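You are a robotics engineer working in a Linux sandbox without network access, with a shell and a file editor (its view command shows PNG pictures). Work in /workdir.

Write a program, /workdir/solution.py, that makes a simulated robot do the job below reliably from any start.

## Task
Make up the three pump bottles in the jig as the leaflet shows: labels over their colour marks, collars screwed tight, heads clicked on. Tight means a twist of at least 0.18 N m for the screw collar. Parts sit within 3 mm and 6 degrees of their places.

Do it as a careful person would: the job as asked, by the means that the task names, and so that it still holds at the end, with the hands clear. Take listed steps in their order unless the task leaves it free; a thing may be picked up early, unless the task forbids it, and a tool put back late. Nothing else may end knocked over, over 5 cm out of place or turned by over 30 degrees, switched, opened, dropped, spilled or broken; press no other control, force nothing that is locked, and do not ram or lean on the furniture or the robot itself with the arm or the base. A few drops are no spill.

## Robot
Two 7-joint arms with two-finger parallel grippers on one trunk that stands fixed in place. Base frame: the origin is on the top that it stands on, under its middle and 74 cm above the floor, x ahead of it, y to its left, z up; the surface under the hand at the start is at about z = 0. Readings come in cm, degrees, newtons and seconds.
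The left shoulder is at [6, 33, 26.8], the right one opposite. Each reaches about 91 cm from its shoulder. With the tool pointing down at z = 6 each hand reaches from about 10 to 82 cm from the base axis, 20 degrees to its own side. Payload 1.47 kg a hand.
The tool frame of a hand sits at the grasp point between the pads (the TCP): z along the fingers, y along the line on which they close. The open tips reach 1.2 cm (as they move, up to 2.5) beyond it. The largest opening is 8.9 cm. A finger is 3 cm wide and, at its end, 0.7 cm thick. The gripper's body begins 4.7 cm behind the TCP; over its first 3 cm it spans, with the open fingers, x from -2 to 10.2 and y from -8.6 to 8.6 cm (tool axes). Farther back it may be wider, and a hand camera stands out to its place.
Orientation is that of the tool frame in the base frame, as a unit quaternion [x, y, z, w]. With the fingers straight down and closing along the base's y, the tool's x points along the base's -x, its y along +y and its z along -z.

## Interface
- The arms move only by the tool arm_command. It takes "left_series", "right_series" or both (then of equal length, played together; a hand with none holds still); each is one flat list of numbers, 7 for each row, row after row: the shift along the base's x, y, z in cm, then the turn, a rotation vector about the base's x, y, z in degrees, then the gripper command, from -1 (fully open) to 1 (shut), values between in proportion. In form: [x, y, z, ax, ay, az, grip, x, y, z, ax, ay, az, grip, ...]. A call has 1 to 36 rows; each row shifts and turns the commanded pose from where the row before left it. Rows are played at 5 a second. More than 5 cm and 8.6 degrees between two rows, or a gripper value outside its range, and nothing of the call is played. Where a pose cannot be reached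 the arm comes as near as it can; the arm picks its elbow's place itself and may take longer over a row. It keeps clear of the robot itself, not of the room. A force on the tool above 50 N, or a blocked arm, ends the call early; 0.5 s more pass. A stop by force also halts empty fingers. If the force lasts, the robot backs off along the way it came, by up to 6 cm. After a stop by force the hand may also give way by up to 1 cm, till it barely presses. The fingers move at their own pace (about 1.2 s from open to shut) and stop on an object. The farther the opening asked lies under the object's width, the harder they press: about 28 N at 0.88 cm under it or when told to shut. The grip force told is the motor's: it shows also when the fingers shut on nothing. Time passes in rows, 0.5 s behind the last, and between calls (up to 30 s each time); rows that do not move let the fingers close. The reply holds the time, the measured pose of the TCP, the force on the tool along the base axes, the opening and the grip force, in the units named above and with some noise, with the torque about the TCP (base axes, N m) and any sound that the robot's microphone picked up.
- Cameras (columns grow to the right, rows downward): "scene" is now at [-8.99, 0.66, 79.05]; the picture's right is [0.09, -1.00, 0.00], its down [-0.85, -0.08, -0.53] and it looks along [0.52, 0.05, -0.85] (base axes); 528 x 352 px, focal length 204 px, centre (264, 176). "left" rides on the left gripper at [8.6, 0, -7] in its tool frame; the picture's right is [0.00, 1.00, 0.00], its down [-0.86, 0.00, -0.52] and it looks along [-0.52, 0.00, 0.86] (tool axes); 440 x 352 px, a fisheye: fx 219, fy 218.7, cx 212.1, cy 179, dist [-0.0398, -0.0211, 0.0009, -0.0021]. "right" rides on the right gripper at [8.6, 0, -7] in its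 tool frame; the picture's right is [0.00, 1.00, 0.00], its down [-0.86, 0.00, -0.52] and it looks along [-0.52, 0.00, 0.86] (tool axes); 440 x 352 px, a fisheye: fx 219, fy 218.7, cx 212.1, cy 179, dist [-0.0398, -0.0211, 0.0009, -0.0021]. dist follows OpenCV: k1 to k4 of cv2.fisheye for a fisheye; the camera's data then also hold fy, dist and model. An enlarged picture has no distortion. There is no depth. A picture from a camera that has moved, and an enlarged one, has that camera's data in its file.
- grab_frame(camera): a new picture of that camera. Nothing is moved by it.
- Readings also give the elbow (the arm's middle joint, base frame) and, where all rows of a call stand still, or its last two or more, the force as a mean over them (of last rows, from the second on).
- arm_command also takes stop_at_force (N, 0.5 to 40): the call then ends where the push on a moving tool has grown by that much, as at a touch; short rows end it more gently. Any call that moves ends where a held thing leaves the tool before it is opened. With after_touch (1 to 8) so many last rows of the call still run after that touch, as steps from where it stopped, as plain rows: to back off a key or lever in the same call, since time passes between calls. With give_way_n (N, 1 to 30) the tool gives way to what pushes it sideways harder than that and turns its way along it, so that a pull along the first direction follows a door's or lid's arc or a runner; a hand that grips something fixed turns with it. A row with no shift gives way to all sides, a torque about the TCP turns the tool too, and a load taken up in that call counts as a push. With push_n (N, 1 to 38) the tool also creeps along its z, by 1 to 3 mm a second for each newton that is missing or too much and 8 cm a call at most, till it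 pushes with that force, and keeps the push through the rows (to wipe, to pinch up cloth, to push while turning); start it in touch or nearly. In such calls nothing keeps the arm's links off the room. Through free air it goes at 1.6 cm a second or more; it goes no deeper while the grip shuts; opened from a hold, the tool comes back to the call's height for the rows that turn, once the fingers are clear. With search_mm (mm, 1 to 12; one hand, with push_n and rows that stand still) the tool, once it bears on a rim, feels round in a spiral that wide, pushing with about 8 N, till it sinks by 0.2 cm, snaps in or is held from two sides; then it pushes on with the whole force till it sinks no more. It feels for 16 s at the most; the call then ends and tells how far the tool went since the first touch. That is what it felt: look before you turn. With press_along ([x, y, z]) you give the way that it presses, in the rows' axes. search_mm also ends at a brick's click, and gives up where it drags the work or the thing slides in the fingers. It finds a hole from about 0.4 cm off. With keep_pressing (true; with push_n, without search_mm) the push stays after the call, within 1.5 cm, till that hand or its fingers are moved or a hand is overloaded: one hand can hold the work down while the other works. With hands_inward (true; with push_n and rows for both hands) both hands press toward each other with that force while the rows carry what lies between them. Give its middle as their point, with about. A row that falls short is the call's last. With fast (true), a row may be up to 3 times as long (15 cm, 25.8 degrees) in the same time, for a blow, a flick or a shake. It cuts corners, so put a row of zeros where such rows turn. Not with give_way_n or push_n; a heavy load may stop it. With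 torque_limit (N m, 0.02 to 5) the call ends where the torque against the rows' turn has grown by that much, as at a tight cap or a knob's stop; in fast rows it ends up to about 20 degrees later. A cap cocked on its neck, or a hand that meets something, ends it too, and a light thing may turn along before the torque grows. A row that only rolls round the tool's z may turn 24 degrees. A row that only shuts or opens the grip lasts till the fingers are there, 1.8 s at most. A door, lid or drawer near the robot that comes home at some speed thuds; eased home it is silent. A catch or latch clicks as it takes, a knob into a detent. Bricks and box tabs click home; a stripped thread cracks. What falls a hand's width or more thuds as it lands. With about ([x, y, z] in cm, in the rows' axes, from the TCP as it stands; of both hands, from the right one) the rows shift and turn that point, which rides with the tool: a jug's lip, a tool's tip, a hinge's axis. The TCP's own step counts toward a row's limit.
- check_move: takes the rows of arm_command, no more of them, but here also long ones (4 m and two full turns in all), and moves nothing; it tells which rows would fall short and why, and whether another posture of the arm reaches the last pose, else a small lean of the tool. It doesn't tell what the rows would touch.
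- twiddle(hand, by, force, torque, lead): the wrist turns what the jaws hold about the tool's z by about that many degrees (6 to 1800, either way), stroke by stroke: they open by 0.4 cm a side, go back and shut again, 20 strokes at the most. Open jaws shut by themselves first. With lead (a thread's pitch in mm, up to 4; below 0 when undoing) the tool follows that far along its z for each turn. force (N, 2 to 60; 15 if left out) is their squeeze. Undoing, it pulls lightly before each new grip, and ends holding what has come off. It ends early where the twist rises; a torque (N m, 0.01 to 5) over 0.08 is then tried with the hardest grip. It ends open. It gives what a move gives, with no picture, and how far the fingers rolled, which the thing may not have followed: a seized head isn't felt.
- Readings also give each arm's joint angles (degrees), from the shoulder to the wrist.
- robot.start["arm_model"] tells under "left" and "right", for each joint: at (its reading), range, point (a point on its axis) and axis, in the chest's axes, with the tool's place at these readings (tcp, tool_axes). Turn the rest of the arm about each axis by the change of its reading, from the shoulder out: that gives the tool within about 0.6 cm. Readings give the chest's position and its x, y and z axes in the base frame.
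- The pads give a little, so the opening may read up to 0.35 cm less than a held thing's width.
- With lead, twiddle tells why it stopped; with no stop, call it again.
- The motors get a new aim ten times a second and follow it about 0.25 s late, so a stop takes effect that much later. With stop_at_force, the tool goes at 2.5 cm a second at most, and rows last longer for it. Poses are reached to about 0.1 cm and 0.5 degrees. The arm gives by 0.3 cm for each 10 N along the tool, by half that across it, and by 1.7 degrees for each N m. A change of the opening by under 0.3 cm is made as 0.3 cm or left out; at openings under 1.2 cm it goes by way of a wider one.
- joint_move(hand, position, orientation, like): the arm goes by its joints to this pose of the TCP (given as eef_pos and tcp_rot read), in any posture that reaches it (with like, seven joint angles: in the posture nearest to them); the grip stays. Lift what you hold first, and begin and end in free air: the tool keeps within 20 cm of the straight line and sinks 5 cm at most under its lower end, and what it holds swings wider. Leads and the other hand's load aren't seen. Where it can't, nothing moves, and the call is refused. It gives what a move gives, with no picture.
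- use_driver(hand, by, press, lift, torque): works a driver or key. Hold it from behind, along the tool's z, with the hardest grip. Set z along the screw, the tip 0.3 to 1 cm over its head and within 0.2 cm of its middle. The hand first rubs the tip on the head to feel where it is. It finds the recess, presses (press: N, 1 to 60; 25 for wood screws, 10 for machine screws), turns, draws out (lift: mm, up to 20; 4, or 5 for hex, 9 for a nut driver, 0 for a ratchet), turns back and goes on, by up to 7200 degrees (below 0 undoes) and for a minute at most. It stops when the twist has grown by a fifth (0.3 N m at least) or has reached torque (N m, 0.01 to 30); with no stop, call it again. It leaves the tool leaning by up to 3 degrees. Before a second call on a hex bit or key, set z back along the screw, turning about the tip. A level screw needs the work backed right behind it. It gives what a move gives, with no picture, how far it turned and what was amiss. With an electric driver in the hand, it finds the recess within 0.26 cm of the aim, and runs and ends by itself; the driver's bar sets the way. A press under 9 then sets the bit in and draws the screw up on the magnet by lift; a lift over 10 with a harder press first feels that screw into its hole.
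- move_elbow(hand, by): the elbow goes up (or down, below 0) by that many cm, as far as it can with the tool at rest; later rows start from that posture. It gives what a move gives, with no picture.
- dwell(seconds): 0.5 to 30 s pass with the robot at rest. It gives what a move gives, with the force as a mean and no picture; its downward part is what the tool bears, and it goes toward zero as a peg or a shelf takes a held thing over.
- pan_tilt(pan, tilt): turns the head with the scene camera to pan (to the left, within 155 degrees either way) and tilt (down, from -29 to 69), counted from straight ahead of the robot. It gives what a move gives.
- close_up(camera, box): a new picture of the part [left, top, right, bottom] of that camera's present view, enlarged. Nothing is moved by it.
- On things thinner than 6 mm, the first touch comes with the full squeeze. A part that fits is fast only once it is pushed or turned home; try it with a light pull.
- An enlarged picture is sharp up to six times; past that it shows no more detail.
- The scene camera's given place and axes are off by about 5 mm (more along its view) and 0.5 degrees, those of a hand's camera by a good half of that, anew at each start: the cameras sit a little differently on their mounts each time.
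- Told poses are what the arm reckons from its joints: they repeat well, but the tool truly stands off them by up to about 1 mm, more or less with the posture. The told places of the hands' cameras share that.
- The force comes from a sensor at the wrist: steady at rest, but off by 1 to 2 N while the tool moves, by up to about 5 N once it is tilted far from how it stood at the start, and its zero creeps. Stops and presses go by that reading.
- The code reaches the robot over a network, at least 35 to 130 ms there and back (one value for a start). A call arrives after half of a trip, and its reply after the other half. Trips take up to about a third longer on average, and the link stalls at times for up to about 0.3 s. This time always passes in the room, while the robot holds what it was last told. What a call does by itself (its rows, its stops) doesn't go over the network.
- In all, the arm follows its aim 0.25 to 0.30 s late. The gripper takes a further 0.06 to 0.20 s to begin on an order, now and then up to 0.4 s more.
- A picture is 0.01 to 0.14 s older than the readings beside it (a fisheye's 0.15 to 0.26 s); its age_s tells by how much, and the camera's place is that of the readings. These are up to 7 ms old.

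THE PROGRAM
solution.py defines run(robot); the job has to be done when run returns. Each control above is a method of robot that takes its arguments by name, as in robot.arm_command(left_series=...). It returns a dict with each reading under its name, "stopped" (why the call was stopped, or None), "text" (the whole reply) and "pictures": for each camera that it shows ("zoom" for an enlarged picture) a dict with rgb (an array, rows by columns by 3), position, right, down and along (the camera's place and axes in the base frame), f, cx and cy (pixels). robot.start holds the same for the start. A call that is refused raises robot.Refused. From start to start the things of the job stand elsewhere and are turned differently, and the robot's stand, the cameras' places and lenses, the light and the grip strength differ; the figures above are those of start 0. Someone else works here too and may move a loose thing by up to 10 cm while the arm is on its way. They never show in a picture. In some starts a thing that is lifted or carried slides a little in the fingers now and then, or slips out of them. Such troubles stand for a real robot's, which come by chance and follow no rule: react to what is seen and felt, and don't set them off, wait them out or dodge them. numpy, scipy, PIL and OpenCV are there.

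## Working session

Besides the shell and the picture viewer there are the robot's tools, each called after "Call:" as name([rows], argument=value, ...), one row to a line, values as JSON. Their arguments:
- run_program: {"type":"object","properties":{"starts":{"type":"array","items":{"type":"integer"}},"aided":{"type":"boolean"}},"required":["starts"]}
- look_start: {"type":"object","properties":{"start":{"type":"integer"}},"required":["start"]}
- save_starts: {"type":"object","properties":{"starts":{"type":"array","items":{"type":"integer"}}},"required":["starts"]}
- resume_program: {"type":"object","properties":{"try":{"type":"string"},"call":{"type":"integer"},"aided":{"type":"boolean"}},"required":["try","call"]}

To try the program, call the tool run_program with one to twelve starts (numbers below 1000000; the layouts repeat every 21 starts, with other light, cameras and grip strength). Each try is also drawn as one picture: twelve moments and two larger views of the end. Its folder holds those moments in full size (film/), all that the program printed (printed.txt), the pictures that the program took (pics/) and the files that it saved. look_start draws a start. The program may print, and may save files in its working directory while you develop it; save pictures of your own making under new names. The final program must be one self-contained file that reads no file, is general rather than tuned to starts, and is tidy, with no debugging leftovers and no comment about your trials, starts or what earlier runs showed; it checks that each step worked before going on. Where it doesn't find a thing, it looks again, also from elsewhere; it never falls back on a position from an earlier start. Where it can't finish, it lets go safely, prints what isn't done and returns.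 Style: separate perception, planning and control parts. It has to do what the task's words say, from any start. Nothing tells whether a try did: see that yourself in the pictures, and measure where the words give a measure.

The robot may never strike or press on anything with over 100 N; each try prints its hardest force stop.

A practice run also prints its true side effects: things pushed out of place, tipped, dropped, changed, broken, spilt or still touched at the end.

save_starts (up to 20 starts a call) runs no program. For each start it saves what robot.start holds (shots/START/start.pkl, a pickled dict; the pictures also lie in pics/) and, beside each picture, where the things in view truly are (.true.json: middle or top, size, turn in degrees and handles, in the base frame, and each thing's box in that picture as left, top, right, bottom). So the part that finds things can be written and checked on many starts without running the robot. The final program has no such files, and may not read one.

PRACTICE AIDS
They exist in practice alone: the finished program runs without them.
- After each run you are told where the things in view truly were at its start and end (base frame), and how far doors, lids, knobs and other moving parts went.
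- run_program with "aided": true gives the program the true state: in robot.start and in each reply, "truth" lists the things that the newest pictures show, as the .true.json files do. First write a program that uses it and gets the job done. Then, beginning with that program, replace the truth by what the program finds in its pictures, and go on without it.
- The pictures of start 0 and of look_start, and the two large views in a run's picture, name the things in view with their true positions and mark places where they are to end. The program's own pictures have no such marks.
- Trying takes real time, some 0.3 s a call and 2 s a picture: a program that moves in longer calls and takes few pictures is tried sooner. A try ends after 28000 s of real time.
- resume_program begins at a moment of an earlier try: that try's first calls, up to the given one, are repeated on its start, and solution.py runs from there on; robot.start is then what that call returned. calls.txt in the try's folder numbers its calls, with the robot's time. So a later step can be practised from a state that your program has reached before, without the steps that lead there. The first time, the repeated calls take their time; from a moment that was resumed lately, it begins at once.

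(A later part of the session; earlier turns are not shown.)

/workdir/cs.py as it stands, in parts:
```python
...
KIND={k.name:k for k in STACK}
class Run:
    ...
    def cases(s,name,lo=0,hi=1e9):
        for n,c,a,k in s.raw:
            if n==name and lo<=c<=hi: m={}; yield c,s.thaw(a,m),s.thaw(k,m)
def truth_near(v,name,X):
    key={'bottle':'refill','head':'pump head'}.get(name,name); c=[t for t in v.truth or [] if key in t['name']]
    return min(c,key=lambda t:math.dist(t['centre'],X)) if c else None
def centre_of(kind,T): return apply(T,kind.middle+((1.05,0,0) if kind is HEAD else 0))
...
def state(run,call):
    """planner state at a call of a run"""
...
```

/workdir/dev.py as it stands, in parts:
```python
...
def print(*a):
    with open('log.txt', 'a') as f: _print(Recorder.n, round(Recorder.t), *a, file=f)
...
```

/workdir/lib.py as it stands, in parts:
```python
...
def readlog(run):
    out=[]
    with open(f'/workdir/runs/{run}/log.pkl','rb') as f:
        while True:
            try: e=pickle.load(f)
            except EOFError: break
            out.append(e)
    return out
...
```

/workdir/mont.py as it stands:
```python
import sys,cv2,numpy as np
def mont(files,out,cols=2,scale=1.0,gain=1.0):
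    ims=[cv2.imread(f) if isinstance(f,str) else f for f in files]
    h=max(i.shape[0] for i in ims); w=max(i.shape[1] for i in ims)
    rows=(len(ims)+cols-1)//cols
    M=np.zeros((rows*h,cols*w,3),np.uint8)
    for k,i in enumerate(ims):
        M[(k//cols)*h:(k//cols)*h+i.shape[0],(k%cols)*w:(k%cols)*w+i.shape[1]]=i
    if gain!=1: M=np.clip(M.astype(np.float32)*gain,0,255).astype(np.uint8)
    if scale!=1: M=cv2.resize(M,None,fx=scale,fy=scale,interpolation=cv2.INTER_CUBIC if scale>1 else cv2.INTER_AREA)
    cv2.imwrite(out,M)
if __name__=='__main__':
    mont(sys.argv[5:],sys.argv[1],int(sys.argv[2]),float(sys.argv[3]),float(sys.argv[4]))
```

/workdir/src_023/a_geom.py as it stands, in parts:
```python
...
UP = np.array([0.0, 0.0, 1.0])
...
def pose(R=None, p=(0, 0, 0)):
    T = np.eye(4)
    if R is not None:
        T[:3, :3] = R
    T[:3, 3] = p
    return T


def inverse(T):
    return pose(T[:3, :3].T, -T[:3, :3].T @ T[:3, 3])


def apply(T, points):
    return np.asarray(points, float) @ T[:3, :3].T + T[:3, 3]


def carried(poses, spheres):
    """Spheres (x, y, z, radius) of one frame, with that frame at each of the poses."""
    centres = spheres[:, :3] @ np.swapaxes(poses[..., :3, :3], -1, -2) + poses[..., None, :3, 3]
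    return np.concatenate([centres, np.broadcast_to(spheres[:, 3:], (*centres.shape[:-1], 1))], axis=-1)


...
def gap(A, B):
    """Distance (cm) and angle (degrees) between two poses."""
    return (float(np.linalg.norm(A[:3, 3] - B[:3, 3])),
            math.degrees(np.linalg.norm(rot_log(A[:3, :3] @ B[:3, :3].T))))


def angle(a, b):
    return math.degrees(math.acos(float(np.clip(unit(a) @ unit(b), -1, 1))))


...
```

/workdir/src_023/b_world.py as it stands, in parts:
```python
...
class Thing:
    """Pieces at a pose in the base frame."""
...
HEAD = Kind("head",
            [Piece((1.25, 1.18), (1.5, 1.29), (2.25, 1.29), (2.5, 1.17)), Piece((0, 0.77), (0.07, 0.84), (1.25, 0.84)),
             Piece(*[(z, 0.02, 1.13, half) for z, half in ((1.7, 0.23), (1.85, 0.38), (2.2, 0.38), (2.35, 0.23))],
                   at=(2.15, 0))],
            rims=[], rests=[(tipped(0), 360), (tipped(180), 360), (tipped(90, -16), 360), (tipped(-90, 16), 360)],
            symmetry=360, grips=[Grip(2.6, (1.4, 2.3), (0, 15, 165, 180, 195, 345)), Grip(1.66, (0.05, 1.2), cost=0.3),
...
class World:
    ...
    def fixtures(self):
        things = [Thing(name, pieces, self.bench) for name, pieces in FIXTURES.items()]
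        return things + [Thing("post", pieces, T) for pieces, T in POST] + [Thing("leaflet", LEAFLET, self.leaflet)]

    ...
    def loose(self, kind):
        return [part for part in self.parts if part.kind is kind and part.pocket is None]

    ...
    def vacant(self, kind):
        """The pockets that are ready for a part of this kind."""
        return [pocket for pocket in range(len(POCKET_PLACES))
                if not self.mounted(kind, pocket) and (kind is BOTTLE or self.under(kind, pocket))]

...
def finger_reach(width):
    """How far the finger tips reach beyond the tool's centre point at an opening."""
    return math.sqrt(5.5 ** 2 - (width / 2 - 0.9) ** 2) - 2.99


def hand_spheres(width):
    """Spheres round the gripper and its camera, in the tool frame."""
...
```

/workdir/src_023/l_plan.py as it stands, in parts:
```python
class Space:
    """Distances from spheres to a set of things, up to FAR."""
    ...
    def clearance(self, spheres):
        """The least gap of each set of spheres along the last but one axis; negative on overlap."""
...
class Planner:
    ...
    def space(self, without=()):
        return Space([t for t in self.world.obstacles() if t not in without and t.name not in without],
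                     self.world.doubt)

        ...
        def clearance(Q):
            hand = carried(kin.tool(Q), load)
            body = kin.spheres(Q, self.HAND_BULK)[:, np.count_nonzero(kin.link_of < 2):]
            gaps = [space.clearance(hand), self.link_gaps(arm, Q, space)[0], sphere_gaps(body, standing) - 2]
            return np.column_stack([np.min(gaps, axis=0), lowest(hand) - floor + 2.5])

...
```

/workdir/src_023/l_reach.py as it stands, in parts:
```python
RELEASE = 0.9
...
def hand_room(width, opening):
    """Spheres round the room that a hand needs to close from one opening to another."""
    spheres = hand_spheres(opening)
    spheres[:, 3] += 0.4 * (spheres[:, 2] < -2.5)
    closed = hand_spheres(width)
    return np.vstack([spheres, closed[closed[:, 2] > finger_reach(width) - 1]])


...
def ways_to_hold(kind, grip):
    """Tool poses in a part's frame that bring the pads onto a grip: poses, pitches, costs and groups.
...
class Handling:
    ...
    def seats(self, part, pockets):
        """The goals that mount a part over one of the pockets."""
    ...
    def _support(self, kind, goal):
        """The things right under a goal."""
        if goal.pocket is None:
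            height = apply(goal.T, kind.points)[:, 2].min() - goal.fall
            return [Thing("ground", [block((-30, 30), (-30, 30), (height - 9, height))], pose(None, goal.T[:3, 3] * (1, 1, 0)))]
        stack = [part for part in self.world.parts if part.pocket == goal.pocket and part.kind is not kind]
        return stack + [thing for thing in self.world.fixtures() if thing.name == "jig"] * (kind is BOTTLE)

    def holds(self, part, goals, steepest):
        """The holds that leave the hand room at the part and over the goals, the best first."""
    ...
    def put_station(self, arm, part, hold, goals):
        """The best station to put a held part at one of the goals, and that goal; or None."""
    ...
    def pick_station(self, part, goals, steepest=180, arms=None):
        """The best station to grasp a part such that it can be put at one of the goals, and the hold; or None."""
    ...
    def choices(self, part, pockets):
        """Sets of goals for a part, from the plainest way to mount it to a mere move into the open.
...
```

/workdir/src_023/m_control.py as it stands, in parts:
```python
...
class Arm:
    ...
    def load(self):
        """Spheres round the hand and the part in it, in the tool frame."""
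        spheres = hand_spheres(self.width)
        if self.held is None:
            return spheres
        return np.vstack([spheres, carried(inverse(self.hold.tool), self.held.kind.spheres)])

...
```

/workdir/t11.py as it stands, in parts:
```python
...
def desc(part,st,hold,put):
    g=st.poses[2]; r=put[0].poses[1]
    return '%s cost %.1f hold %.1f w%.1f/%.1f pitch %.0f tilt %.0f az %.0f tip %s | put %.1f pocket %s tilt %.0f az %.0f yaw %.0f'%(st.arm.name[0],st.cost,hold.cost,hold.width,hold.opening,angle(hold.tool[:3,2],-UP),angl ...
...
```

View /workdir/v/a.png

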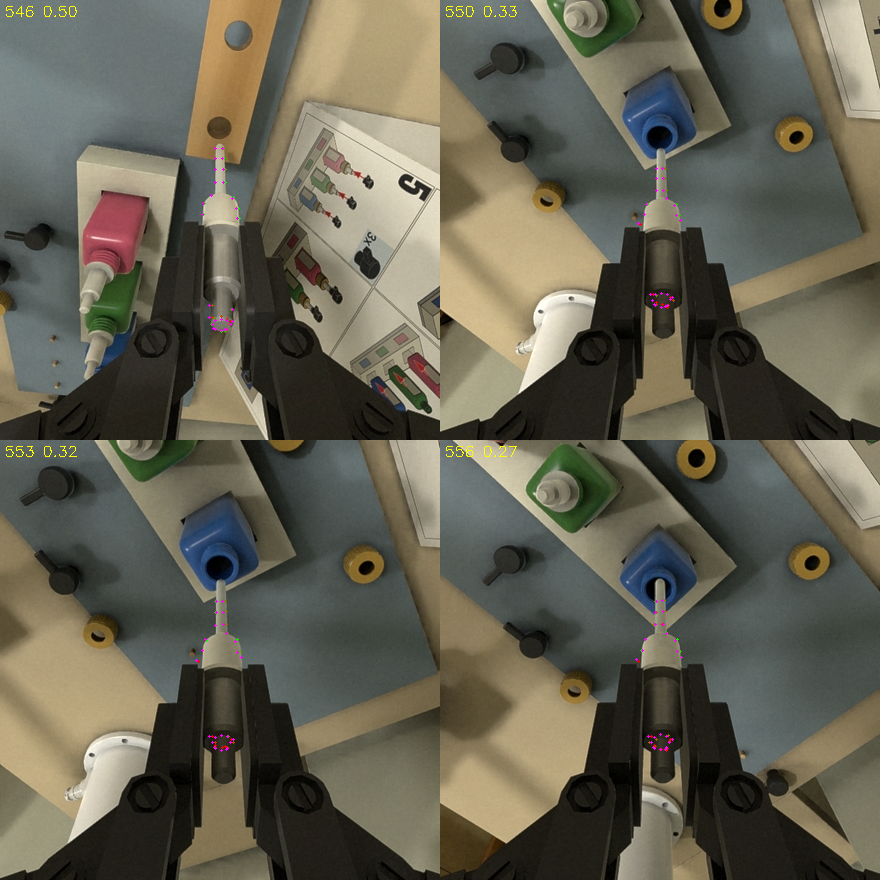

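```bash
cd /workdir && cat t16.py; ls runs | tr '\n' ' '
```

```text
# truth of held parts vs planned; prints only the notable ones
from cs import *
import collections
S=collections.defaultdict(list)
for run in sys.argv[1:]:
    R=Run(run); last=None
    for c,(part,T,v,tool,w),k in R.cases('fit_in_hand'):
        t=truth_near(v,part.kind.name,centre_of(part.kind,T))
        if not t: continue
        e=(np.array(t['centre'])-centre_of(part.kind,T))@tool[:3,:3]; dt=t['tilt']-angle(T[:3,2],UP); dy=wrap(t['yaw']-90-bearing(T[:3,0]),part.kind.symmetry or 1)
        key=(part.name,tuple(e.round(1)))
        if np.abs(e).max()>.17 or abs(dt)>2.5:
            if key!=last: print(run[4:],c,part.name,'err',e,'tilt %.0f d %.0f'%(t['tilt'],dt),'dyaw %.0f'%dy,'w',w,v.width)
        else: S[part.kind.name].append([*e,dt])
        last=key
for k,v in S.items(): print(k,len(v),np.mean(v,0),np.std(v,0))
002_start1 003_start0 005_start0 006_start0 007_start5 008_start17 009_start17 010_start17 011_start17 012_start17 013_start17 014_start1 014_start13 014_start14 014_start5 015_start0 015_start10 015_start11 015_start12 015_start16 015_start18 015_start19 015_start2 015_start3 015_start4 015_start6 015_start8 016_start0 016_start17 017_start20 017_start22 017_start23 017_start24 017_start25 017_start26 017_start29 017_start33 017_start34 017_start39 017_start40 017_start9 018_start23 019_start23 020_start23 021_start23 022_start20 023_start10 023_start13 023_start15 023_start18 023_start19 023_start2 023_start21 023_start3 023_start4 023_start5 023_start7 023_start8 # NOTES (keep short)
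```

```bash
cd /workdir && cat > t33.py <<'E'
# true in-hand motion: from the grip to each in-hand picture
from cs import *
import glob,os
for run in [os.path.basename(r) for p in sys.argv[1:] for r in sorted(glob.glob('runs/'+p))]:
    R=Run(run); out=[]
    prev=None
    for c,(part,T,v,tool,w),k in R.cases('fit_in_hand'):
        t=truth_near(v,part.kind.name,centre_of(part.kind,T))
        if not t: continue
        key=(part.name,tuple(part.T[:3,3].round(3)))
        if not prev or prev[0]!=key: prev=(key,inverse(tool)@T)
        T0=tool@prev[1]
        e=(np.array(t['centre'])-centre_of(part.kind,T0))@tool[:3,:3]; dt=t['tilt']-angle(T0[:3,2],UP)
        if np.abs(e).max()>.2 or abs(dt)>3: out.append('  %d %s e %s tilt %d d %.0f w %.1f %.2f toolpitch %.0f'%(c,part.name,e.round(1),t['tilt'],dt,w,v.width,angle(tool[:3,2],-UP)))
    print(run,len(out)); print('\n'.join(out))
E
python3 t33.py '017*' '023*' | grep -v '^$'
```

```text
017_start20 0
017_start22 1
  245 insert e [-0.  -0.   0.2] tilt 1 d 1 w 1.4 1.32 toolpitch 0
017_start23 0
017_start24 3
  112 green bottle e [ 0.1  0.  -0.3] tilt 90 d 0 w 4.4 4.40 toolpitch 45
  115 green bottle e [ 0.1 -0.  -0.2] tilt 0 d -0 w 4.4 4.40 toolpitch 45
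  230 blue bottle e [-0.  -0.1  0.3] tilt 0 d -0 w 4.4 4.40 toolpitch 0
017_start25 1
  244 insert e [-0.1  0.1  0.2] tilt 2 d 1 w 1.4 1.37 toolpitch 1
017_start26 4
  94 green bottle e [-1.2  0.   1.6] tilt 77 d -13 w 4.4 4.39 toolpitch 35
  101 green bottle e [-1.1  0.   1.6] tilt 13 d 13 w 4.4 4.39 toolpitch 55
  318 insert e [-0.2 -0.1  0. ] tilt 1 d 1 w 1.4 1.36 toolpitch 0
  493 collar e [ 0.  -0.  -0.3] tilt 0 d -0 w 3.1 3.04 toolpitch 0
017_start29 0
017_start33 2
  288 insert e [ 0.2  0.  -0.1] tilt 0 d -0 w 1.4 1.37 toolpitch 1
  292 insert e [ 0.2 -0.  -0.1] tilt 0 d -0 w 1.4 1.37 toolpitch 0
017_start34 1
  152 pink bottle e [0.1 0.  0.3] tilt 0 d -0 w 4.4 4.40 toolpitch 0
017_start39 4
  166 blue bottle e [-0.  -0.   0.3] tilt 0 d 0 w 4.4 4.40 toolpitch 0
  169 blue bottle e [ 0.1 -0.1  0.3] tilt 0 d -0 w 4.4 4.40 toolpitch 0
  284 insert e [0.1 0.1 0.3] tilt 0 d -0 w 1.4 1.32 toolpitch 0
  288 insert e [0.1 0.  0.3] tilt 0 d -0 w 1.4 1.32 toolpitch 0
017_start40 0
017_start9 1
  476 collar e [ 0.   0.  -0.2] tilt 0 d -0 w 3.1 3.04 toolpitch 0
023_start10 0
023_start13 1
  684 head e [ 0.1 -0.  -0.3] tilt 179 d -1 w 2.6 2.56 toolpitch 90
023_start15 0
023_start18 3
  528 insert e [-0.1  0.1 -0.2] tilt 1 d 0 w 1.4 1.33 toolpitch 1
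  1157 head e [-0.   0.   0.1] tilt 33 d 6 w 2.6 2.61 toolpitch 27
  1161 head e [-0.  -0.1  0.1] tilt 1 d -5 w 2.6 2.61 toolpitch 6
023_start19 2
  116 green bottle e [ 0.3 -0.  -0.1] tilt 90 d -0 w 4.4 4.40 toolpitch 13
  158 green bottle e [ 0.1 -0.1  0.2] tilt 0 d -0 w 4.4 4.40 toolpitch 0
023_start2 8
  158 pink bottle e [ 0.1 -0.   0.6] tilt 0 d -0 w 4.4 4.40 toolpitch 0
  162 pink bottle e [ 0.1 -0.   0.6] tilt 1 d 1 w 4.4 4.40 toolpitch 0
  870 head e [-0.3 -0.   0.1] tilt 89 d -1 w 2.5 2.48 toolpitch 4
  874 head e [-0.3 -0.1  0.2] tilt 89 d -1 w 2.5 2.48 toolpitch 0
  1366 head e [0.  0.  0.2] tilt 90 d -0 w 2.5 2.48 toolpitch 4
  1627 head e [0.2 0.1 0.1] tilt 90 d 0 w 2.5 2.48 toolpitch 4
  2290 head e [-0.2 -0.   0.1] tilt 90 d -0 w 2.5 2.48 toolpitch 4
  2545 head e [-0.2 -0.   0.2] tilt 89 d -1 w 2.5 2.48 toolpitch 0
023_start21 3
  180 pink bottle e [ 0.1 -0.   0.7] tilt 0 d -0 w 4.4 4.40 toolpitch 0
  302 insert e [ 0.2 -0.   0.1] tilt 1 d 0 w 1.4 1.31 toolpitch 1
  306 insert e [0.2 0.  0.1] tilt 2 d 2 w 1.4 1.31 toolpitch 0
023_start3 4
  124 green bottle e [ 0.2  0.  -0.4] tilt 87 d -3 w 5.6 5.62 toolpitch 45
  128 green bottle e [ 0.1  0.1 -0.3] tilt 0 d -3 w 5.6 5.62 toolpitch 42
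  549 collar e [ 0.  -0.   0.2] tilt 26 d -0 w 3.1 3.17 toolpitch 13
  553 collar e [0.1 0.  0.2] tilt 4 d 1 w 3.1 3.17 toolpitch 38
023_start4 1
  167 green bottle e [-0.  -0.  -0.2] tilt 1 d 0 w 4.4 4.39 toolpitch 1
023_start5 2
  395 insert e [ 0.2  0.  -0.1] tilt 1 d 0 w 1.4 1.37 toolpitch 1
  777 collar e [ 0.1 -0.  -0.1] tilt 24 d 3 w 3.1 3.04 toolpitch 34
023_start7 1
  121 green bottle e [ 0.1 -0.  -0.2] tilt 0 d -0 w 4.4 4.42 toolpitch 0
023_start8 1
  312 insert e [-0.   0.1  0.2] tilt 1 d 1 w 1.4 1.34 toolpitch 0
```

```bash
cd /workdir && awk '$1>=340 && $1<=760' runs/023_start18/log.txt | cut -c1-170 | grep -v "  press" | head -110
```

```text
345 483 in hand insert [0.31 0.27 0.42] 6.791729104231674
346 483 aim blue bottle 0.48 [-0.11 -0.09 -0.  ] [39.04 -3.98  2.32]
355 494 fit insert [-0.    0.05] 3 9.21 [0.4 0.3 0.1]
357 497 fit insert [ 0.03 -0.  ] 8 9.21 [0.3 0.3 0.3]
362 502 fit insert [ 0.06 -0.03] 3 9.2 [0.4 0.3 0.4]
364 505 fit insert [ 0.02 -0.03] 8 9.2 [0.5 0.3 0.3]
371 512 fit insert [ 0.06 -0.04] 3 9.19 [0.1 0.3 0.4]
373 515 fit insert [ 0.05 -0.03] 8 9.17 [0.4 0.2 0.1]
382 524 fit insert [-0.01 -0.07] 3 9.2 [0.2 0.3 0.6]
384 527 fit insert [0.03 0.01] 8 9.19 [0.3 0.2 0.3]
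393 536 fit insert [0.01 0.01] 3 9.18 [0.2 0.4 0.5]
395 539 fit insert [0.04 0.03] 8 9.19 [0.3 0.2 0.1]
404 548 fit insert [0.05 0.06] 3 9.17 [0.2 0.2 0.1]
406 551 fit insert [-0.03  0.05] 8 9.18 [0.4 0.3 0.5]
411 557 fit insert [ 0.07 -0.07] 3 9.17 [0.3 0.  0.3]
413 559 fit insert [ 0.02 -0.06] 8 9.16 [0.6 0.2 0.4]
418 565 fit insert [-0.   -0.01] 3 8.93 [0.3 0.3 0.3]
420 567 fit insert [ 0.05 -0.01] 8 8.94 [0.3 0.2 0. ]
427 575 fit insert [ 0.06 -0.16] 3 8.93 [0.4 0.3 0.4]
429 577 fit insert [ 0.05 -0.13] 8 8.94 [0.4 0.2 0.1]
434 583 fit insert [-0.    0.04] 3 8.91 [0.4 0.1 0.1]
436 585 fit insert [0.05 0.01] 8 8.91 [0.3 0.1 0.1]
445 595 fit insert [ 0.08 -0.14] 3 8.94 [0.2 0.3 0.3]
447 597 fit insert [ 0.11 -0.1 ] 8 8.93 [0.3 0.2 0.2]
454 605 fit insert [ 0.03 -0.12] 3 8.95 [0.2 0.3 0.5]
456 607 fit insert [ 0.06 -0.12] 8 8.94 [0.2 0.1 0.4]
463 616 fit insert [-0.04 -0.02] 3 7.39 [0.1 0.2 0.1]
465 618 fit insert [-0.07  0.09] 8 7.36 [0.1 0.  0.7]
474 628 fit insert [-0.01  0.04] 3 7.34 [0.1 0.3 0.6]
476 630 fit insert [ 0.03 -0.  ] 8 7.32 [0.1 0.1 0.2]
483 638 fit insert [-0.06 -0.08] 3 7.36 [0.2 0.1 0.2]
485 640 fit insert [-0.04 -0.11] 8 7.35 [-0.1  0.2  0.5]
492 648 fit insert [-0.02  0.04] 3 7.32 [0.  0.3 0.3]
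494 651 fit insert [ 0.01 -0.  ] 8 7.36 [0.2 0.1 0.4]
501 658 fit insert [-0.02 -0.  ] 3 7.35 [ 0.1 -0.1  0.5]
503 661 fit insert [ 0.04 -0.07] 8 7.35 [0.1 0.2 0.6]
508 666 fit insert [ 0.07 -0.01] 3 7.34 [ 0.3 -0.1  0.7]
510 669 fit insert [ 0.08 -0.02] 8 7.34 [ 0.1 -0.1  0.4]
519 678 fit insert [-0.   -0.13] 3 7.38 [ 0.1 -0.3  0.5]
521 681 fit insert [-0.   -0.14] 8 7.34 [-0.1 -0.2  0.8]
523 683 Setback: the insert does not go into its place.
525 685 in hand insert [-0.33 -0.3  -0.09] 7.940073204072249
529 688 aim blue bottle 0.48 [ 0.01  0.07 -0.  ] [39.05 -3.91  2.32]
534 700 fit insert [-0.01 -0.  ] 3 0.15 [0.  0.1 0.6]
551 717 inspect insert 0 0.85 [0.02 0.03 0.  ] 0.5 142.0
551 717 inspect insert 1 0.83 [ 0.07 -0.03 -0.  ] 0.3 135.9
551 717 inspect insert 2 0.79 [0.06 0.02 0.  ] 0.7 134.9
559 728 locate collar (0.8, array([0.82, 0.78]), array([50.82, 15.29,  1.76]), 0)
559 728 plan collar [50.82 15.29  0.86] 0 left cost 1.6 w 3.1 pitch 0 mount
564 738 confirm collar 0.87 [-0.02 -0.01 -0.01] 0.1 [50.8  15.28  0.85]
569 744 grip collar 3.12 3.12
577 754 aim insert 0.72 [ 0.01 -0.01 -0.  ] [39.08  4.45 13.09]
582 763 fit collar [ 0.01 -0.04] 3 0.09 [0.  0.1 0.3]
589 771 confirm collar 0.62 [0.02 0.02 0.01] 0.1 [39.09  4.47 12.51]
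598 782 grip collar 3.12 3.12
600 784 collar touch 0.05922039149850811
601 836    twiddle ['fingers rolled: 720.0', 'strokes: 6'] [39.06, 4.5, 14.83]
602 863    ## twiddle the twist at the wrist rose to the torque asked for None
602 863    twiddle ['fingers rolled: 190.0', 'strokes: 4'] [38.91, 4.54, 14.67]
612 876 locate collar (0.75, array([0.82, 0.68]), array([ 29.63, -11.08,   1.74]), 0)
612 876 plan collar [ 29.63 -11.08   0.84] 0 left cost 1.9 w 3.1 pitch 0 mount
614 884 other posture [ 23.01 -61.09   0.45 122.25   1.6   73.85  -1.42] [  69.1  -33.6  -10.    90.3  151.2  -83.2 -153.2]
630 909 confirm collar 0.64 [-0.12 -0.01  0.02] 0.0 [ 29.51 -11.09   0.86]
635 915 grip collar 3.12 3.08
636 917    ## arm_command stopped in row 5 (left hand): the held thing left the tool; the commanded pose is now the measured one None
636 917 Setback: the left hand was stopped in row 5 (left hand): the held thing left the tool; the commanded pose is now the measured one.
652 940 candidate collar 0.62 [ 29.72 -11.28   1.79] None
652 940 candidate head 0.45 [ 30.06 -19.89   2.14] None
659 952 locate head (0.63, array([0.62, 0.64]), array([ 29.94, -19.76,   2.08]), 0)
668 965 inspect insert 2 0.52 [ 0.07 -0.   -0.09] 1.1 133.9
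676 976 locate collar (0.75, array([0.79, 0.72]), array([ 29.66, -11.08,   1.73]), 0)
676 976 plan collar [ 29.66 -11.08   0.83] 0 left cost 2.0 w 3.1 pitch 0 mount
678 983 other posture [ 23.01 -61.09   0.45 122.25   1.6   73.85  -1.42] [  68.7  -33.7   -9.9   90.4  151.5  -83.  -153.3]
694 1007 confirm collar 0.01 [ 0.  0. -0.] 0.0 [ 29.66 -11.08   0.83]
697 1011 Setback: the collar is not where it was.
713 1034 candidate collar 0.57 [24.81 -2.56  0.91] None
713 1034 candidate head 0.47 [ 30.11 -20.04   1.26] None
713 1034 Setback: no camera can be brought to look.
728 1059 candidate head 0.45 [ 30.13 -20.08   1.26] None
728 1059 Setback: no camera can be brought to look.
743 1082 candidate head 0.49 [ 30.07 -20.09   1.26] None
743 1082 Setback: no camera can be brought to look.
758 1107 candidate head 0.43 [ 30.08 -19.93   2.14] None
```

```bash
cd /workdir && cat t24.py; cat > t34.py <<'E'
from lib import *
import glob,os
np.set_printoptions(precision=0,suppress=True,linewidth=200)
rows=[]
for run in sorted(glob.glob('runs/023*')):
    log=[e for e in readlog(os.path.basename(run)) if e[0]!='note']; last=dict(log[0][2])
    for n,(name,kw,r) in enumerate(log):
        if name=='joint_move':
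            h=kw['hand']; q0=np.array(last[h+'_joint angles']); like=np.array(kw['like'])
            q1=np.array(r[h+'_joint angles']) if isinstance(r,dict) else None
            rows.append((run[9:],n,h,q0,like,q1,np.array(last[h+'_eef_pos']),np.array(kw['position']),(r['time']-last['time']) if q1 is not None else 0))
        if isinstance(r,dict): last.update({k:v for k,v in r.items() if v is not None and k!='pictures'})
pickle.dump(rows,open('jm23.pkl','wb'))
print(len(rows))
for r in rows:
    if r[5] is None or np.abs(r[5]-r[4]).max()>15: print(*r[:3],r[3],r[4],r[5],r[6],r[7],round(r[8],1))
print()
k=0
for r in rows:
    if r[5] is not None and np.abs(r[4]-(23,-61,0,122,2,74,-1)).max()<4 and r[2]=='left' and np.abs(r[5]-r[4]).max()<15:
        k+=1
        if k<14: print(*r[:3],r[3],r[6],round(r[8],1))
print(k)
E
python3 t34.py
```

```text
# refused / deviating joint moves
from cs import *
import os
np.set_printoptions(precision=0,suppress=True,linewidth=200)
rows=[]
for run in sorted(glob.glob('runs/%s_start*'%sys.argv[1])):
    run=run[5:]
    if not os.path.exists(f'runs/{run}/log.pkl'): continue
    log=[e for e in readlog(run) if e[0]!='note']
    st=log[0][2]; rd=dict(st)
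    link=Link(Stub(st)); arms={h:Arm(link,h) for h in('left','right')}
    for n,(name,kw,r) in enumerate(log):
        if name=='joint_move':
            a=arms[kw['hand']]; q=np.radians(kw['like']); q0=a.joints; o=arms['left' if a.name=='right' else 'right']
            Q=np.linspace(q0,q,21); TT=a.kin.tool(Q); tips=TT[:,:3,3]
            bend=np.linalg.norm(tips-np.linspace(tips[0],tips[-1],21),axis=1).max()
            g=sphere_gaps(a.kin.spheres(Q,Planner.HAND_BULK),o.kin.spheres(o.joints[None],Planner.HAND_BULK)[0]).min()
            t0=link.readings['time']
            if not isinstance(r,str): link.readings.update(r)
            d=a.joints-q; bad=isinstance(r,str) or np.degrees(np.abs(d[[1,3,4,5,6]])).max()>8
            rows.append((run,n,a.name,q0,q,o.joints,bad,link.readings['time']-t0))
            if bad: print(run,n,a.name,'REF' if isinstance(r,str) else '',np.degrees(q0),np.degrees(q),'got',np.degrees(a.joints),'bend %.1f sink %.1f other %.1f'%(bend,min(tips[0,2],tips[-1,2])-tips[:,2].min(),g),tips[0],tips[-1],'%.1fs'%rows[-1][-1])
        if isinstance(r,dict): link.readings.update(r)
pickle.dump(rows,open('jm.pkl','wb')); print(len(rows))
4220
start15 48 right [ 57.  -9.  -1. 117.  -7.  73. -82.] [ 81.  -1.  -3. 123. -24.  72. -52.] [ 65.  -1.  13. 123. -24.  72. -52.] [32.  1. 29.] [23.  4. 20.] 2.1
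start15 690 right [  -8.  -73.    0.  140.  -13.   93. -120.] [ -29.  -89.   -5.  123.  -15.   98. -100.] [ 48. -78.  19. 116. -45. 137. -44.] [ 22. -41.  41.] [  7. -44.  54.] 2.3
start18 614 right [ 32. -41.   2. 139.   0.  60. -58.] [ 23. -61.   0. 122.   2.  74.  -1.] [  69.  -34.  -10.   90.  151.  -83. -153.] [ 36. -13.  36.] [ 30. -22.  57.] 4.3
start18 678 right [ 34. -40.   0. 138.  -1.  60. -37.] [ 23. -61.   0. 122.   2.  74.  -1.] [  69.  -34.  -10.   90.  152.  -83. -153.] [ 36. -13.  36.] [ 30. -22.  57.] 3.9
start18 995 right [ 41. -27. -17. 132.  50.  88.  10.] [ 23. -61.   0. 122.   2.  74.  -1.] [  69.  -34.  -10.   91.  151.  -83. -152.] [26. -4. 38.] [ 30. -22.  57.] 4.5
start2 825 right [ 18. -40. -23. 147. -20.  70. -70.] [ 27. -19.   1. 135.   0.  64.  13.] [ 22. -26.  -8. 138.  -6.  69. -23.] [ 35. -39.  24.] [ 39. -16.  24.] 1.9
start21 435 right [ 24. -39.   3. 137.   3.  59.  52.] [ 23. -61.   0. 122.   2.  74.  -1.] [  68.  -34.  -10.   90.  151.  -83. -153.] [ 39. -16.  36.] [ 30. -22.  57.] 4.8
start21 756 right [ 18. -38.  -1. 133. -13.  70. -59.] [ 18. -62.  -4. 122. -14.  76.  13.] [ -58.  -36.   12.   92. -143.  -87.  145.] [ 41. -28.  37.] [ 32. -33.  57.] 5.5

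0
```

```bash
cd /workdir && python3 - <<'E'
import pickle,numpy as np
np.set_printoptions(precision=0,suppress=True,linewidth=200)
rows=pickle.load(open('jm23.pkl','rb'))
for r in rows:
    if r[0]=='start18' and 612<=r[1]<=630 or r[0]=='start21' and 754<=r[1]<=770: print(*r[:3],r[4],np.abs(r[5]-r[4]).max().round(),r[7],round(r[8],1))
print()
for r in rows:
    if r[2]=='right' and np.abs(r[4][:6]-(23,-61,0,122,2,74)).max()<6: print(*r[:3],r[3],r[4],np.abs(r[5]-r[4]).max().round(),r[6],r[7],round(r[8],1))
E
```

```text
start18 613 right [ 32. -41.   2. 139.   0.  60. -58.] 0.0 [ 36. -13.  36.] 3.7
start18 614 right [ 23. -61.   0. 122.   2.  74.  -1.] 157.0 [ 30. -22.  57.] 4.3
start18 615 right [  65.  -35.   -9.   91.  137.  -68. -138.] 2.0 [ 37. -24.  63.] 1.2
start18 616 right [  60.  -37.   -8.   93.  122.  -52. -124.] 2.0 [ 41. -27.  71.] 1.3
start18 617 right [  56.  -38.   -7.   94.  108.  -37. -109.] 1.0 [ 41. -28.  80.] 1.2
start18 618 right [ 51. -40.  -6.  95.  94. -21. -94.] 2.0 [ 39. -28.  88.] 1.2
start18 619 right [ 42. -43.  -4.  97.  65.  10. -64.] 1.0 [ 31. -21.  94.] 1.4
start18 620 right [ 33. -46.  -3.  99.  36.  41. -35.] 1.0 [ 29. -14.  85.] 1.5
start18 621 right [ 28. -54.  -1. 111.  19.  57. -18.] 0.0 [ 30. -15.  71.] 1.3
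start18 622 right [ 26. -57.  -0. 116.  10.  66. -10.] 0.0 [ 30. -18.  64.] 1.1
start18 623 right [ 23. -61.   0. 122.   2.  74.  -1.] 0.0 [ 30. -22.  57.] 1.0
start18 624 left [ 15. -31.  -2. 130.  -4.  74.  14.] 1.0 [40. 26. 33.] 2.2
start18 625 left [ 41.  -8.   1. 116.  -2.  69.  22.] 2.0 [40.  3. 29.] 2.2
start18 626 left [ 59.  10.   3. 117.  -1.  53.  27.] 2.0 [ 30. -11.  15.] 1.3
start21 755 right [ 18. -38.  -1. 133. -13.  70. -59.] 0.0 [ 41. -28.  37.] 3.6
start21 756 right [ 18. -62.  -4. 122. -14.  76.  13.] 163.0 [ 32. -33.  57.] 5.5
start21 757 right [ -48.  -39.   11.   93. -126.  -64.  128.] 0.0 [ 39. -27.  67.] 1.5
start21 758 right [ -39.  -42.   10.   94. -110.  -40.  112.] 1.0 [ 39. -22.  79.] 1.3
start21 759 right [-30. -46.   8.  95. -93. -17.  95.] 3.0 [ 33. -22.  91.] 1.3
start21 760 right [-21. -49.   7.  96. -77.   6.  78.] 1.0 [ 27. -27.  97.] 1.3
start21 761 right [-11. -52.   6.  97. -61.  29.  62.] 0.0 [ 24. -35.  95.] 1.3
start21 762 right [ -2. -56.   4.  98. -44.  52.  45.] 1.0 [ 24. -40.  87.] 1.3
start21 763 right [  7. -59.   3.  99. -28.  76.  28.] 1.0 [ 24. -38.  76.] 1.3
start21 764 right [ 16. -62.   1. 100. -11.  99.  11.] 0.0 [ 20. -33.  65.] 1.3
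start21 765 right [ 18. -62.  -4. 122. -14.  76.  13.] 1.0 [ 32. -33.  57.] 1.3
start21 766 left [ 18. -26.  -4. 119.  -3.  80.  43.] 1.0 [42. 25. 38.] 2.4
start21 767 left [47.  2. -2. 93. -2. 82. 81.] 4.0 [41. -2. 36.] 2.4
start21 768 left [57. 28. -2. 71. -0. 80. 93.] 1.0 [ 41. -18.  28.] 1.3
start21 769 left [ 66.  54.  -1.  49.   1.  78. 105.] 2.0 [ 35. -30.  15.] 2.1

start10 435 right [ 24. -54.   0. 145.   0.  78.  -0.] [ 24. -61.   0. 122.   0.  74.  -0.] 1.0 [ 30. -22.  33.] [ 30. -22.  57.] 1.8
start10 597 right [ 28. -49.  -1. 119.  -3.  64.   2.] [ 25. -61.   0. 122.   0.  74.   0.] 0.0 [ 37. -19.  57.] [ 30. -22.  57.] 2.3
start18 139 right [ 20. -54.   3. 145.   3.  78.  -3.] [ 21. -61.   1. 122.   4.  74.  -3.] 0.0 [ 30. -22.  33.] [ 30. -22.  57.] 2.6
start18 614 right [ 32. -41.   2. 139.   0.  60. -58.] [ 23. -61.   0. 122.   2.  74.  -1.] 157.0 [ 36. -13.  36.] [ 30. -22.  57.] 4.3
start18 623 right [ 25. -57.  -0. 117.  10.  66. -10.] [ 23. -61.   0. 122.   2.  74.  -1.] 0.0 [ 30. -18.  64.] [ 30. -22.  57.] 1.0
start18 678 right [ 34. -40.   0. 138.  -1.  60. -37.] [ 23. -61.   0. 122.   2.  74.  -1.] 157.0 [ 36. -13.  36.] [ 30. -22.  57.] 3.9
start18 687 right [ 25. -57.  -0. 117.  11.  66. -10.] [ 23. -61.   0. 122.   2.  74.  -1.] 1.0 [ 30. -18.  64.] [ 30. -22.  57.] 1.1
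start18 995 right [ 41. -27. -17. 132.  50.  88.  10.] [ 23. -61.   0. 122.   2.  74.  -1.] 157.0 [26. -4. 38.] [ 30. -22.  57.] 4.5
start18 1004 right [ 26. -57.  -0. 117.  10.  66. -10.] [ 23. -61.   0. 122.   2.  74.  -1.] 1.0 [ 30. -18.  64.] [ 30. -22.  57.] 1.1
start21 342 right [ 24. -54.   0. 145.   0.  78.  -0.] [ 23. -61.   0. 122.   2.  74.  -1.] 0.0 [ 30. -22.  33.] [ 30. -22.  57.] 2.9
start21 435 right [ 24. -39.   3. 137.   3.  59.  52.] [ 23. -61.   0. 122.   2.  74.  -1.] 157.0 [ 39. -16.  36.] [ 30. -22.  57.] 4.8
start21 444 right [ 25. -57.  -0. 116.  11.  66. -10.] [ 23. -61.   0. 122.   2.  74.  -1.] 0.0 [ 30. -18.  64.] [ 30. -22.  57.] 1.0
start4 814 right [  6. -45.   2. 138.   1.  73.  44.] [ 23. -61.   0. 122.   2.  74.  -1.] 1.0 [ 37. -28.  35.] [ 30. -22.  57.] 1.7
start8 600 right [ 24. -54.   0. 144.   1.  75. -46.] [ 23. -61.   0. 122.   2.  74.  -1.] 1.0 [ 31. -21.  34.] [ 30. -22.  57.] 1.6
```

```bash
cd /workdir && python3 - <<'E'
from cs import *
np.set_printoptions(precision=0,suppress=True,linewidth=200)
rows=pickle.load(open('jm23.pkl','rb'))
R=Run('023_start21'); K={a.name:a.kin for a in R.arms}
X=[]
for r in rows:
    A,B=K[r[2]].tool(np.radians([r[3],r[4]])); d,g=gap(A,B)
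    X.append((d,g,angle(A[:3,2],B[:3,2]),np.abs(r[3]-r[4]).max(),B[2,3],r[4][1],np.abs(r[5]-r[4]).max()))
X=np.array(X); print(X[X[:,-1]>15])
for lo in range(0,100,10): print(lo,((X[:,1]>=lo)&(X[:,1]<lo+10)).sum(),((X[:,2]>=lo)&(X[:,2]<lo+10)).sum())
print(X[(X[:,4]>50)&(X[:,0]>18)])
E
```

```text
[[ 13.  19.  19.  30.  20.  -1.  16.]
 [ 20.  54.  24.  21.  54. -89.  77.]
 [ 24.  69.  22.  57.  57. -61. 157.]
 [ 24.  50.  23.  36.  57. -61. 157.]
 [ 27.  86.  76.  48.  57. -61. 157.]
 [ 24.  63.   5.  83.  24. -19.  36.]
 [ 24.  57.  22.  54.  57. -61. 157.]
 [ 23.  85.  27.  72.  57. -62. 163.]]
0 568 2976
10 309 788
20 296 234
30 168 179
40 227 27
50 942 9
60 675 5
70 596 2
80 288 0
90 151 0
[[ 23.  94.  26.  68.  57. -49.   1.]
 [ 24.  34.  34.  23.  57. -61.   1.]
 [ 25.  96.  27.  70.  57. -49.   1.]
 [ 27.  42.  35.  25.  57. -61.   0.]
 [ 24.  34.  34.  23.  57. -61.   1.]
 [ 20.  54.  24.  21.  54. -89.  77.]
 [ 24.  34.  34.  23.  57. -61.   0.]
 [ 24.  69.  22.  57.  57. -61. 157.]
 [ 24.  50.  23.  36.  57. -61. 157.]
 [ 20.  83.  19.  73.  57. -62.   1.]
 [ 27.  86.  76.  48.  57. -61. 157.]
 [ 24.  72.  30.  55.  57. -49.   1.]
 [ 24.  34.  34.  23.  57. -62.   1.]
 [ 24.  34.  34.  23.  57. -61.   0.]
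 [ 24.  70.  22.  57.  57. -49.   0.]
 [ 24.  57.  22.  54.  57. -61. 157.]
 [ 24.  48.  37.  43.  57. -62.   1.]
 [ 23.  85.  27.  72.  57. -62. 163.]
 [ 24.  67.  32.  46.  57. -61.   1.]
 [ 23.  55.  31.  45.  57. -61.   1.]]
```

```bash
cd /workdir && cat > t35.py <<'E'
from cs import *
from t11 import desc
R,W,pl,H=state(sys.argv[1],int(sys.argv[2]))
for p in W.parts: print(p.name,p.pocket,p.middle,round(p.tilt))
part=[p for p in W.loose(KIND[sys.argv[3]])][0]
pockets=W.vacant(part.kind); print(pockets)
for goals,steep,left in H.choices(part,pockets):
    t0=time.process_time(); hs=H.holds(part,goals,steep) if goals else []
    f=H.pick_station(part,goals,steep)
    print(len(goals),steep,left,'holds',len(hs),f and desc(part,f[0],f[1],H.put_station(f[0].arm,part,f[1],goals)),'%.1fs'%(time.process_time()-t0))
E
python3 t35.py 023_start2 888 head; python3 t35.py 023_start2 855 head | tail -5
```

```text
pink bottle 0 [39.01 -7.03  9.19] 0
green bottle 1 [ 39.03 -15.61   9.16] 0
blue bottle 2 [ 38.91 -23.98   9.17] 1
insert 0 [38.92 -7.04 14.97] 0
insert 1 [ 39.14 -15.66  14.97] 0
insert 2 [ 38.82 -23.82  14.94] 1
collar 2 [ 38.94 -24.09  12.74] 1
collar 1 [ 38.96 -15.57  12.74] 1
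collar 0 [39.04 -7.02 12.73] 0
head 0 [38.96 -6.91 16.75] 0
head 2 [ 38.91 -24.1   16.75] 0
head None [26.94  6.46  2.19] 90
[1]
24 0 0 holds 0 None 0.2s
24 35 0 holds 0 None 0.3s
72 90 0 holds 0 None 0.6s
24 110 0 holds 0 None 0.7s
72 180 6 holds 39 r cost 4.5 hold 3.1 w2.5/4.3 pitch 90 tilt 4 az -173 tip [-0.62  0.95  1.25] | put 1.1 pocket None tilt 4 az 97 yaw 97 1.8s
24 0 0 holds 0 None 0.2s
24 35 0 holds 0 None 0.3s
72 90 0 holds 0 None 0.5s
24 110 0 holds 0 None 0.7s
72 180 6 holds 35 r cost 4.6 hold 3.1 w2.5/4.3 pitch 90 tilt 4 az 97 tip [-0.62  0.95  1.25] | put 1.2 pocket None tilt 4 az -143 yaw -143 1.7s
```

```bash
cd /workdir && cat > t36.py <<'E'
from cs import *
R,W,pl,H=state(sys.argv[1],int(sys.argv[2]))
part=W.loose(HEAD)[0]; kind=HEAD; goals=H.seats(part,W.vacant(HEAD)); highest=goals[0]
own, support = Space([Thing(kind.name, kind.pieces, pose())]), Space(H._support(kind, highest))
ground=Space([t for t in W.fixtures() if t.name in H.GROUND]); others=pl.space([part,*H.GROUND])
grip=kind.grips[1]
tools,pitches,costs,groups=ways_to_hold(kind,grip)
at_part,at_goal=part.T@tools,highest.T@tools
keep=np.flatnonzero((np.abs(pitches)<=110)&(at_part[:,2,2]<-.22)&(np.abs(at_part[:,2,1])<.62)&(at_goal[:,2,2]<.6))
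for spare in (1.8,.9):
    room,lg=(hand_room(grip.width,grip.width+m) for m in (spare,RELEASE))
    G=np.column_stack([s.clearance(carried(p[keep],sp))-l for s,p,sp,l in ((ground,at_part,room,.14),(support,at_goal,lg,.1),(own,tools,hand_spheres(grip.width+.5),.2),(others,at_part,room,.14))])
    o=np.argsort(-G.min(1))[:8]
    for k in o: print(spare,G[k],pitches[keep[k]],apply(tools[keep[k]],(0,0,finger_reach(grip.width))),tools[keep[k]][:3,0])
print(highest.T[:3,3],[(p.name,p.T[:3,3],p.tilt) for p in W.parts if p.pocket==1])
E
python3 t36.py 023_start2 888; python3 t36.py 023_start18 951 | head -4;  awk '$1>=951 && $1<=1030' runs/023_start18/log.txt | cut -c1-170
```

```text
1.8 [ 0.03 -0.04  0.05  4.86] 90 [ 0.28  1.06 -0.68] [0. 0. 1.]
1.8 [ 0.03 -0.04  0.05  4.86] -90 [ 0.28  1.06 -0.67] [ 0.  0. -1.]
1.8 [ 0.03  0.04 -0.04  4.86] -90 [ 0.28  1.06 -0.42] [ 0.  0. -1.]
1.8 [ 0.03  0.04 -0.04  4.86] 90 [ 0.28  1.06 -0.43] [0. 0. 1.]
1.8 [ 0.11 -0.06 -0.02  4.86] -65 [-0.   -0.05 -0.79] [-0.   -0.42 -0.91]
1.8 [ 0.11 -0.06 -0.02  4.86] 65 [-0.   -0.05 -0.79] [0.   0.42 0.91]
1.8 [ 0.05 -0.06 -0.07  4.76] -103 [ 0.2   0.75 -0.27] [ 0.06  0.22 -0.97]
1.8 [ 0.05 -0.06 -0.07  4.86] 103 [ 0.2   0.75 -0.27] [-0.06 -0.22  0.97]
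0.9 [ 0.03 -0.04  0.05  4.86] -90 [ 0.28  1.06 -0.67] [ 0.  0. -1.]
0.9 [ 0.03 -0.04  0.05  4.86] 90 [ 0.28  1.06 -0.68] [0. 0. 1.]
0.9 [ 0.03  0.04 -0.04  4.86] 90 [ 0.28  1.06 -0.43] [0. 0. 1.]
0.9 [ 0.03  0.04 -0.04  4.86] -90 [ 0.28  1.06 -0.42] [ 0.  0. -1.]
0.9 [ 0.19 -0.06 -0.02  4.86] -65 [-0.   -0.05 -0.79] [-0.   -0.42 -0.91]
0.9 [ 0.19 -0.06 -0.02  4.86] 65 [-0.   -0.05 -0.79] [0.   0.42 0.91]
0.9 [ 0.05 -0.06 -0.07  4.76] -103 [ 0.2   0.75 -0.27] [ 0.06  0.22 -0.97]
0.9 [ 0.05 -0.06 -0.07  4.86] 103 [ 0.2   0.75 -0.27] [-0.06 -0.22  0.97]
[ 38.96 -15.57  15.95] [('green bottle', array([ 38.98, -15.6 ,   2.33]), 0.41574604847277663), ('insert', array([ 39.15, -15.67,  13.17]), 0.49112994194770637), ('collar', array([ 38.94, -15.57,  11.84]), 1.074491670864647)]
1.8 [-0.05  0.34 -0.37  1.68] -12 [-0.33  0.33  0.42] [-0.69  0.69 -0.21]
1.8 [-0.05  0.38 -0.37  0.36] -12 [-0.47  0.    0.42] [-0.98  0.   -0.21]
1.8 [-0.05  0.39 -0.37  0.77] -12 [ 0.47 -0.    0.42] [ 0.98 -0.   -0.21]
1.8 [-0.05  0.35 -0.37  1.24] -12 [-0.41  0.23  0.42] [-0.85  0.49 -0.21]
951 1532 locate head (0.43, array([0.48, 0.39]), array([ 41.25, -19.63,   2.14]), 90)
951 1532 plan head [ 40.01 -19.47   2.13] 90 right cost 7.9 w 1.7 pitch 90 mount
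957 1547 confirm head 0.73 [0.02 0.17 0.  ] 1.0 [ 40.03 -19.3    2.14]
964 1556 grip head 1.66 1.68
973 1568 aim collar 0.35 [-0.26 -0.17 -0.  ] [38.77 -4.17 11.79]
978 1574 fit head [ 0.07 -0.01] 3 0.72 [-0.1 -3.6  0.5]
980 1577 fit head [ 0.01 -0.01] 8 0.73 [-0.2 -3.3  0. ]
985 1583 fit head [-0.02  0.01] 3 0.72 [-0.3 -3.4 -0.4]
987 1585 fit head [ 0.02 -0.05] 8 0.34 [-0.2 -3.6 -0.7]
989 1588 fit head [-0.03 -0.02] 14 0.08 [-0.1 -3.3  0.9]
995 1604 other posture [ 23.01 -61.09   0.45 122.25   1.6   73.85  -1.42] [  69.3  -33.9   -9.8   90.8  150.7  -83.  -152.5]
1009 1623 confirm head 0.82 [0.21 0.21 0.  ] 0.6 [38.99 -3.97 15.95]
1017 1633 head touch 0.09913517939819982
1018 1634   press [ 0.07 -0.06  0.1 ] [-0.1  0.3  6.5]
1019 1636   press [ 0.03 -0.06  0.09] [-0.8  0.6 10.7]
1020 1637   press [ 0.05 -0.08  0.08] [-1.4  1.2 15.3]
1021 1640   press [ 0.06 -0.06 -0.07] [-1.8  1.7 17.7]
1022 1643    ## arm_command None snap
1022 1643   press [ 0.   -0.06 -0.48] [-0.2  1.1 17.8]
1023 1644 pressed -0.03 1
```

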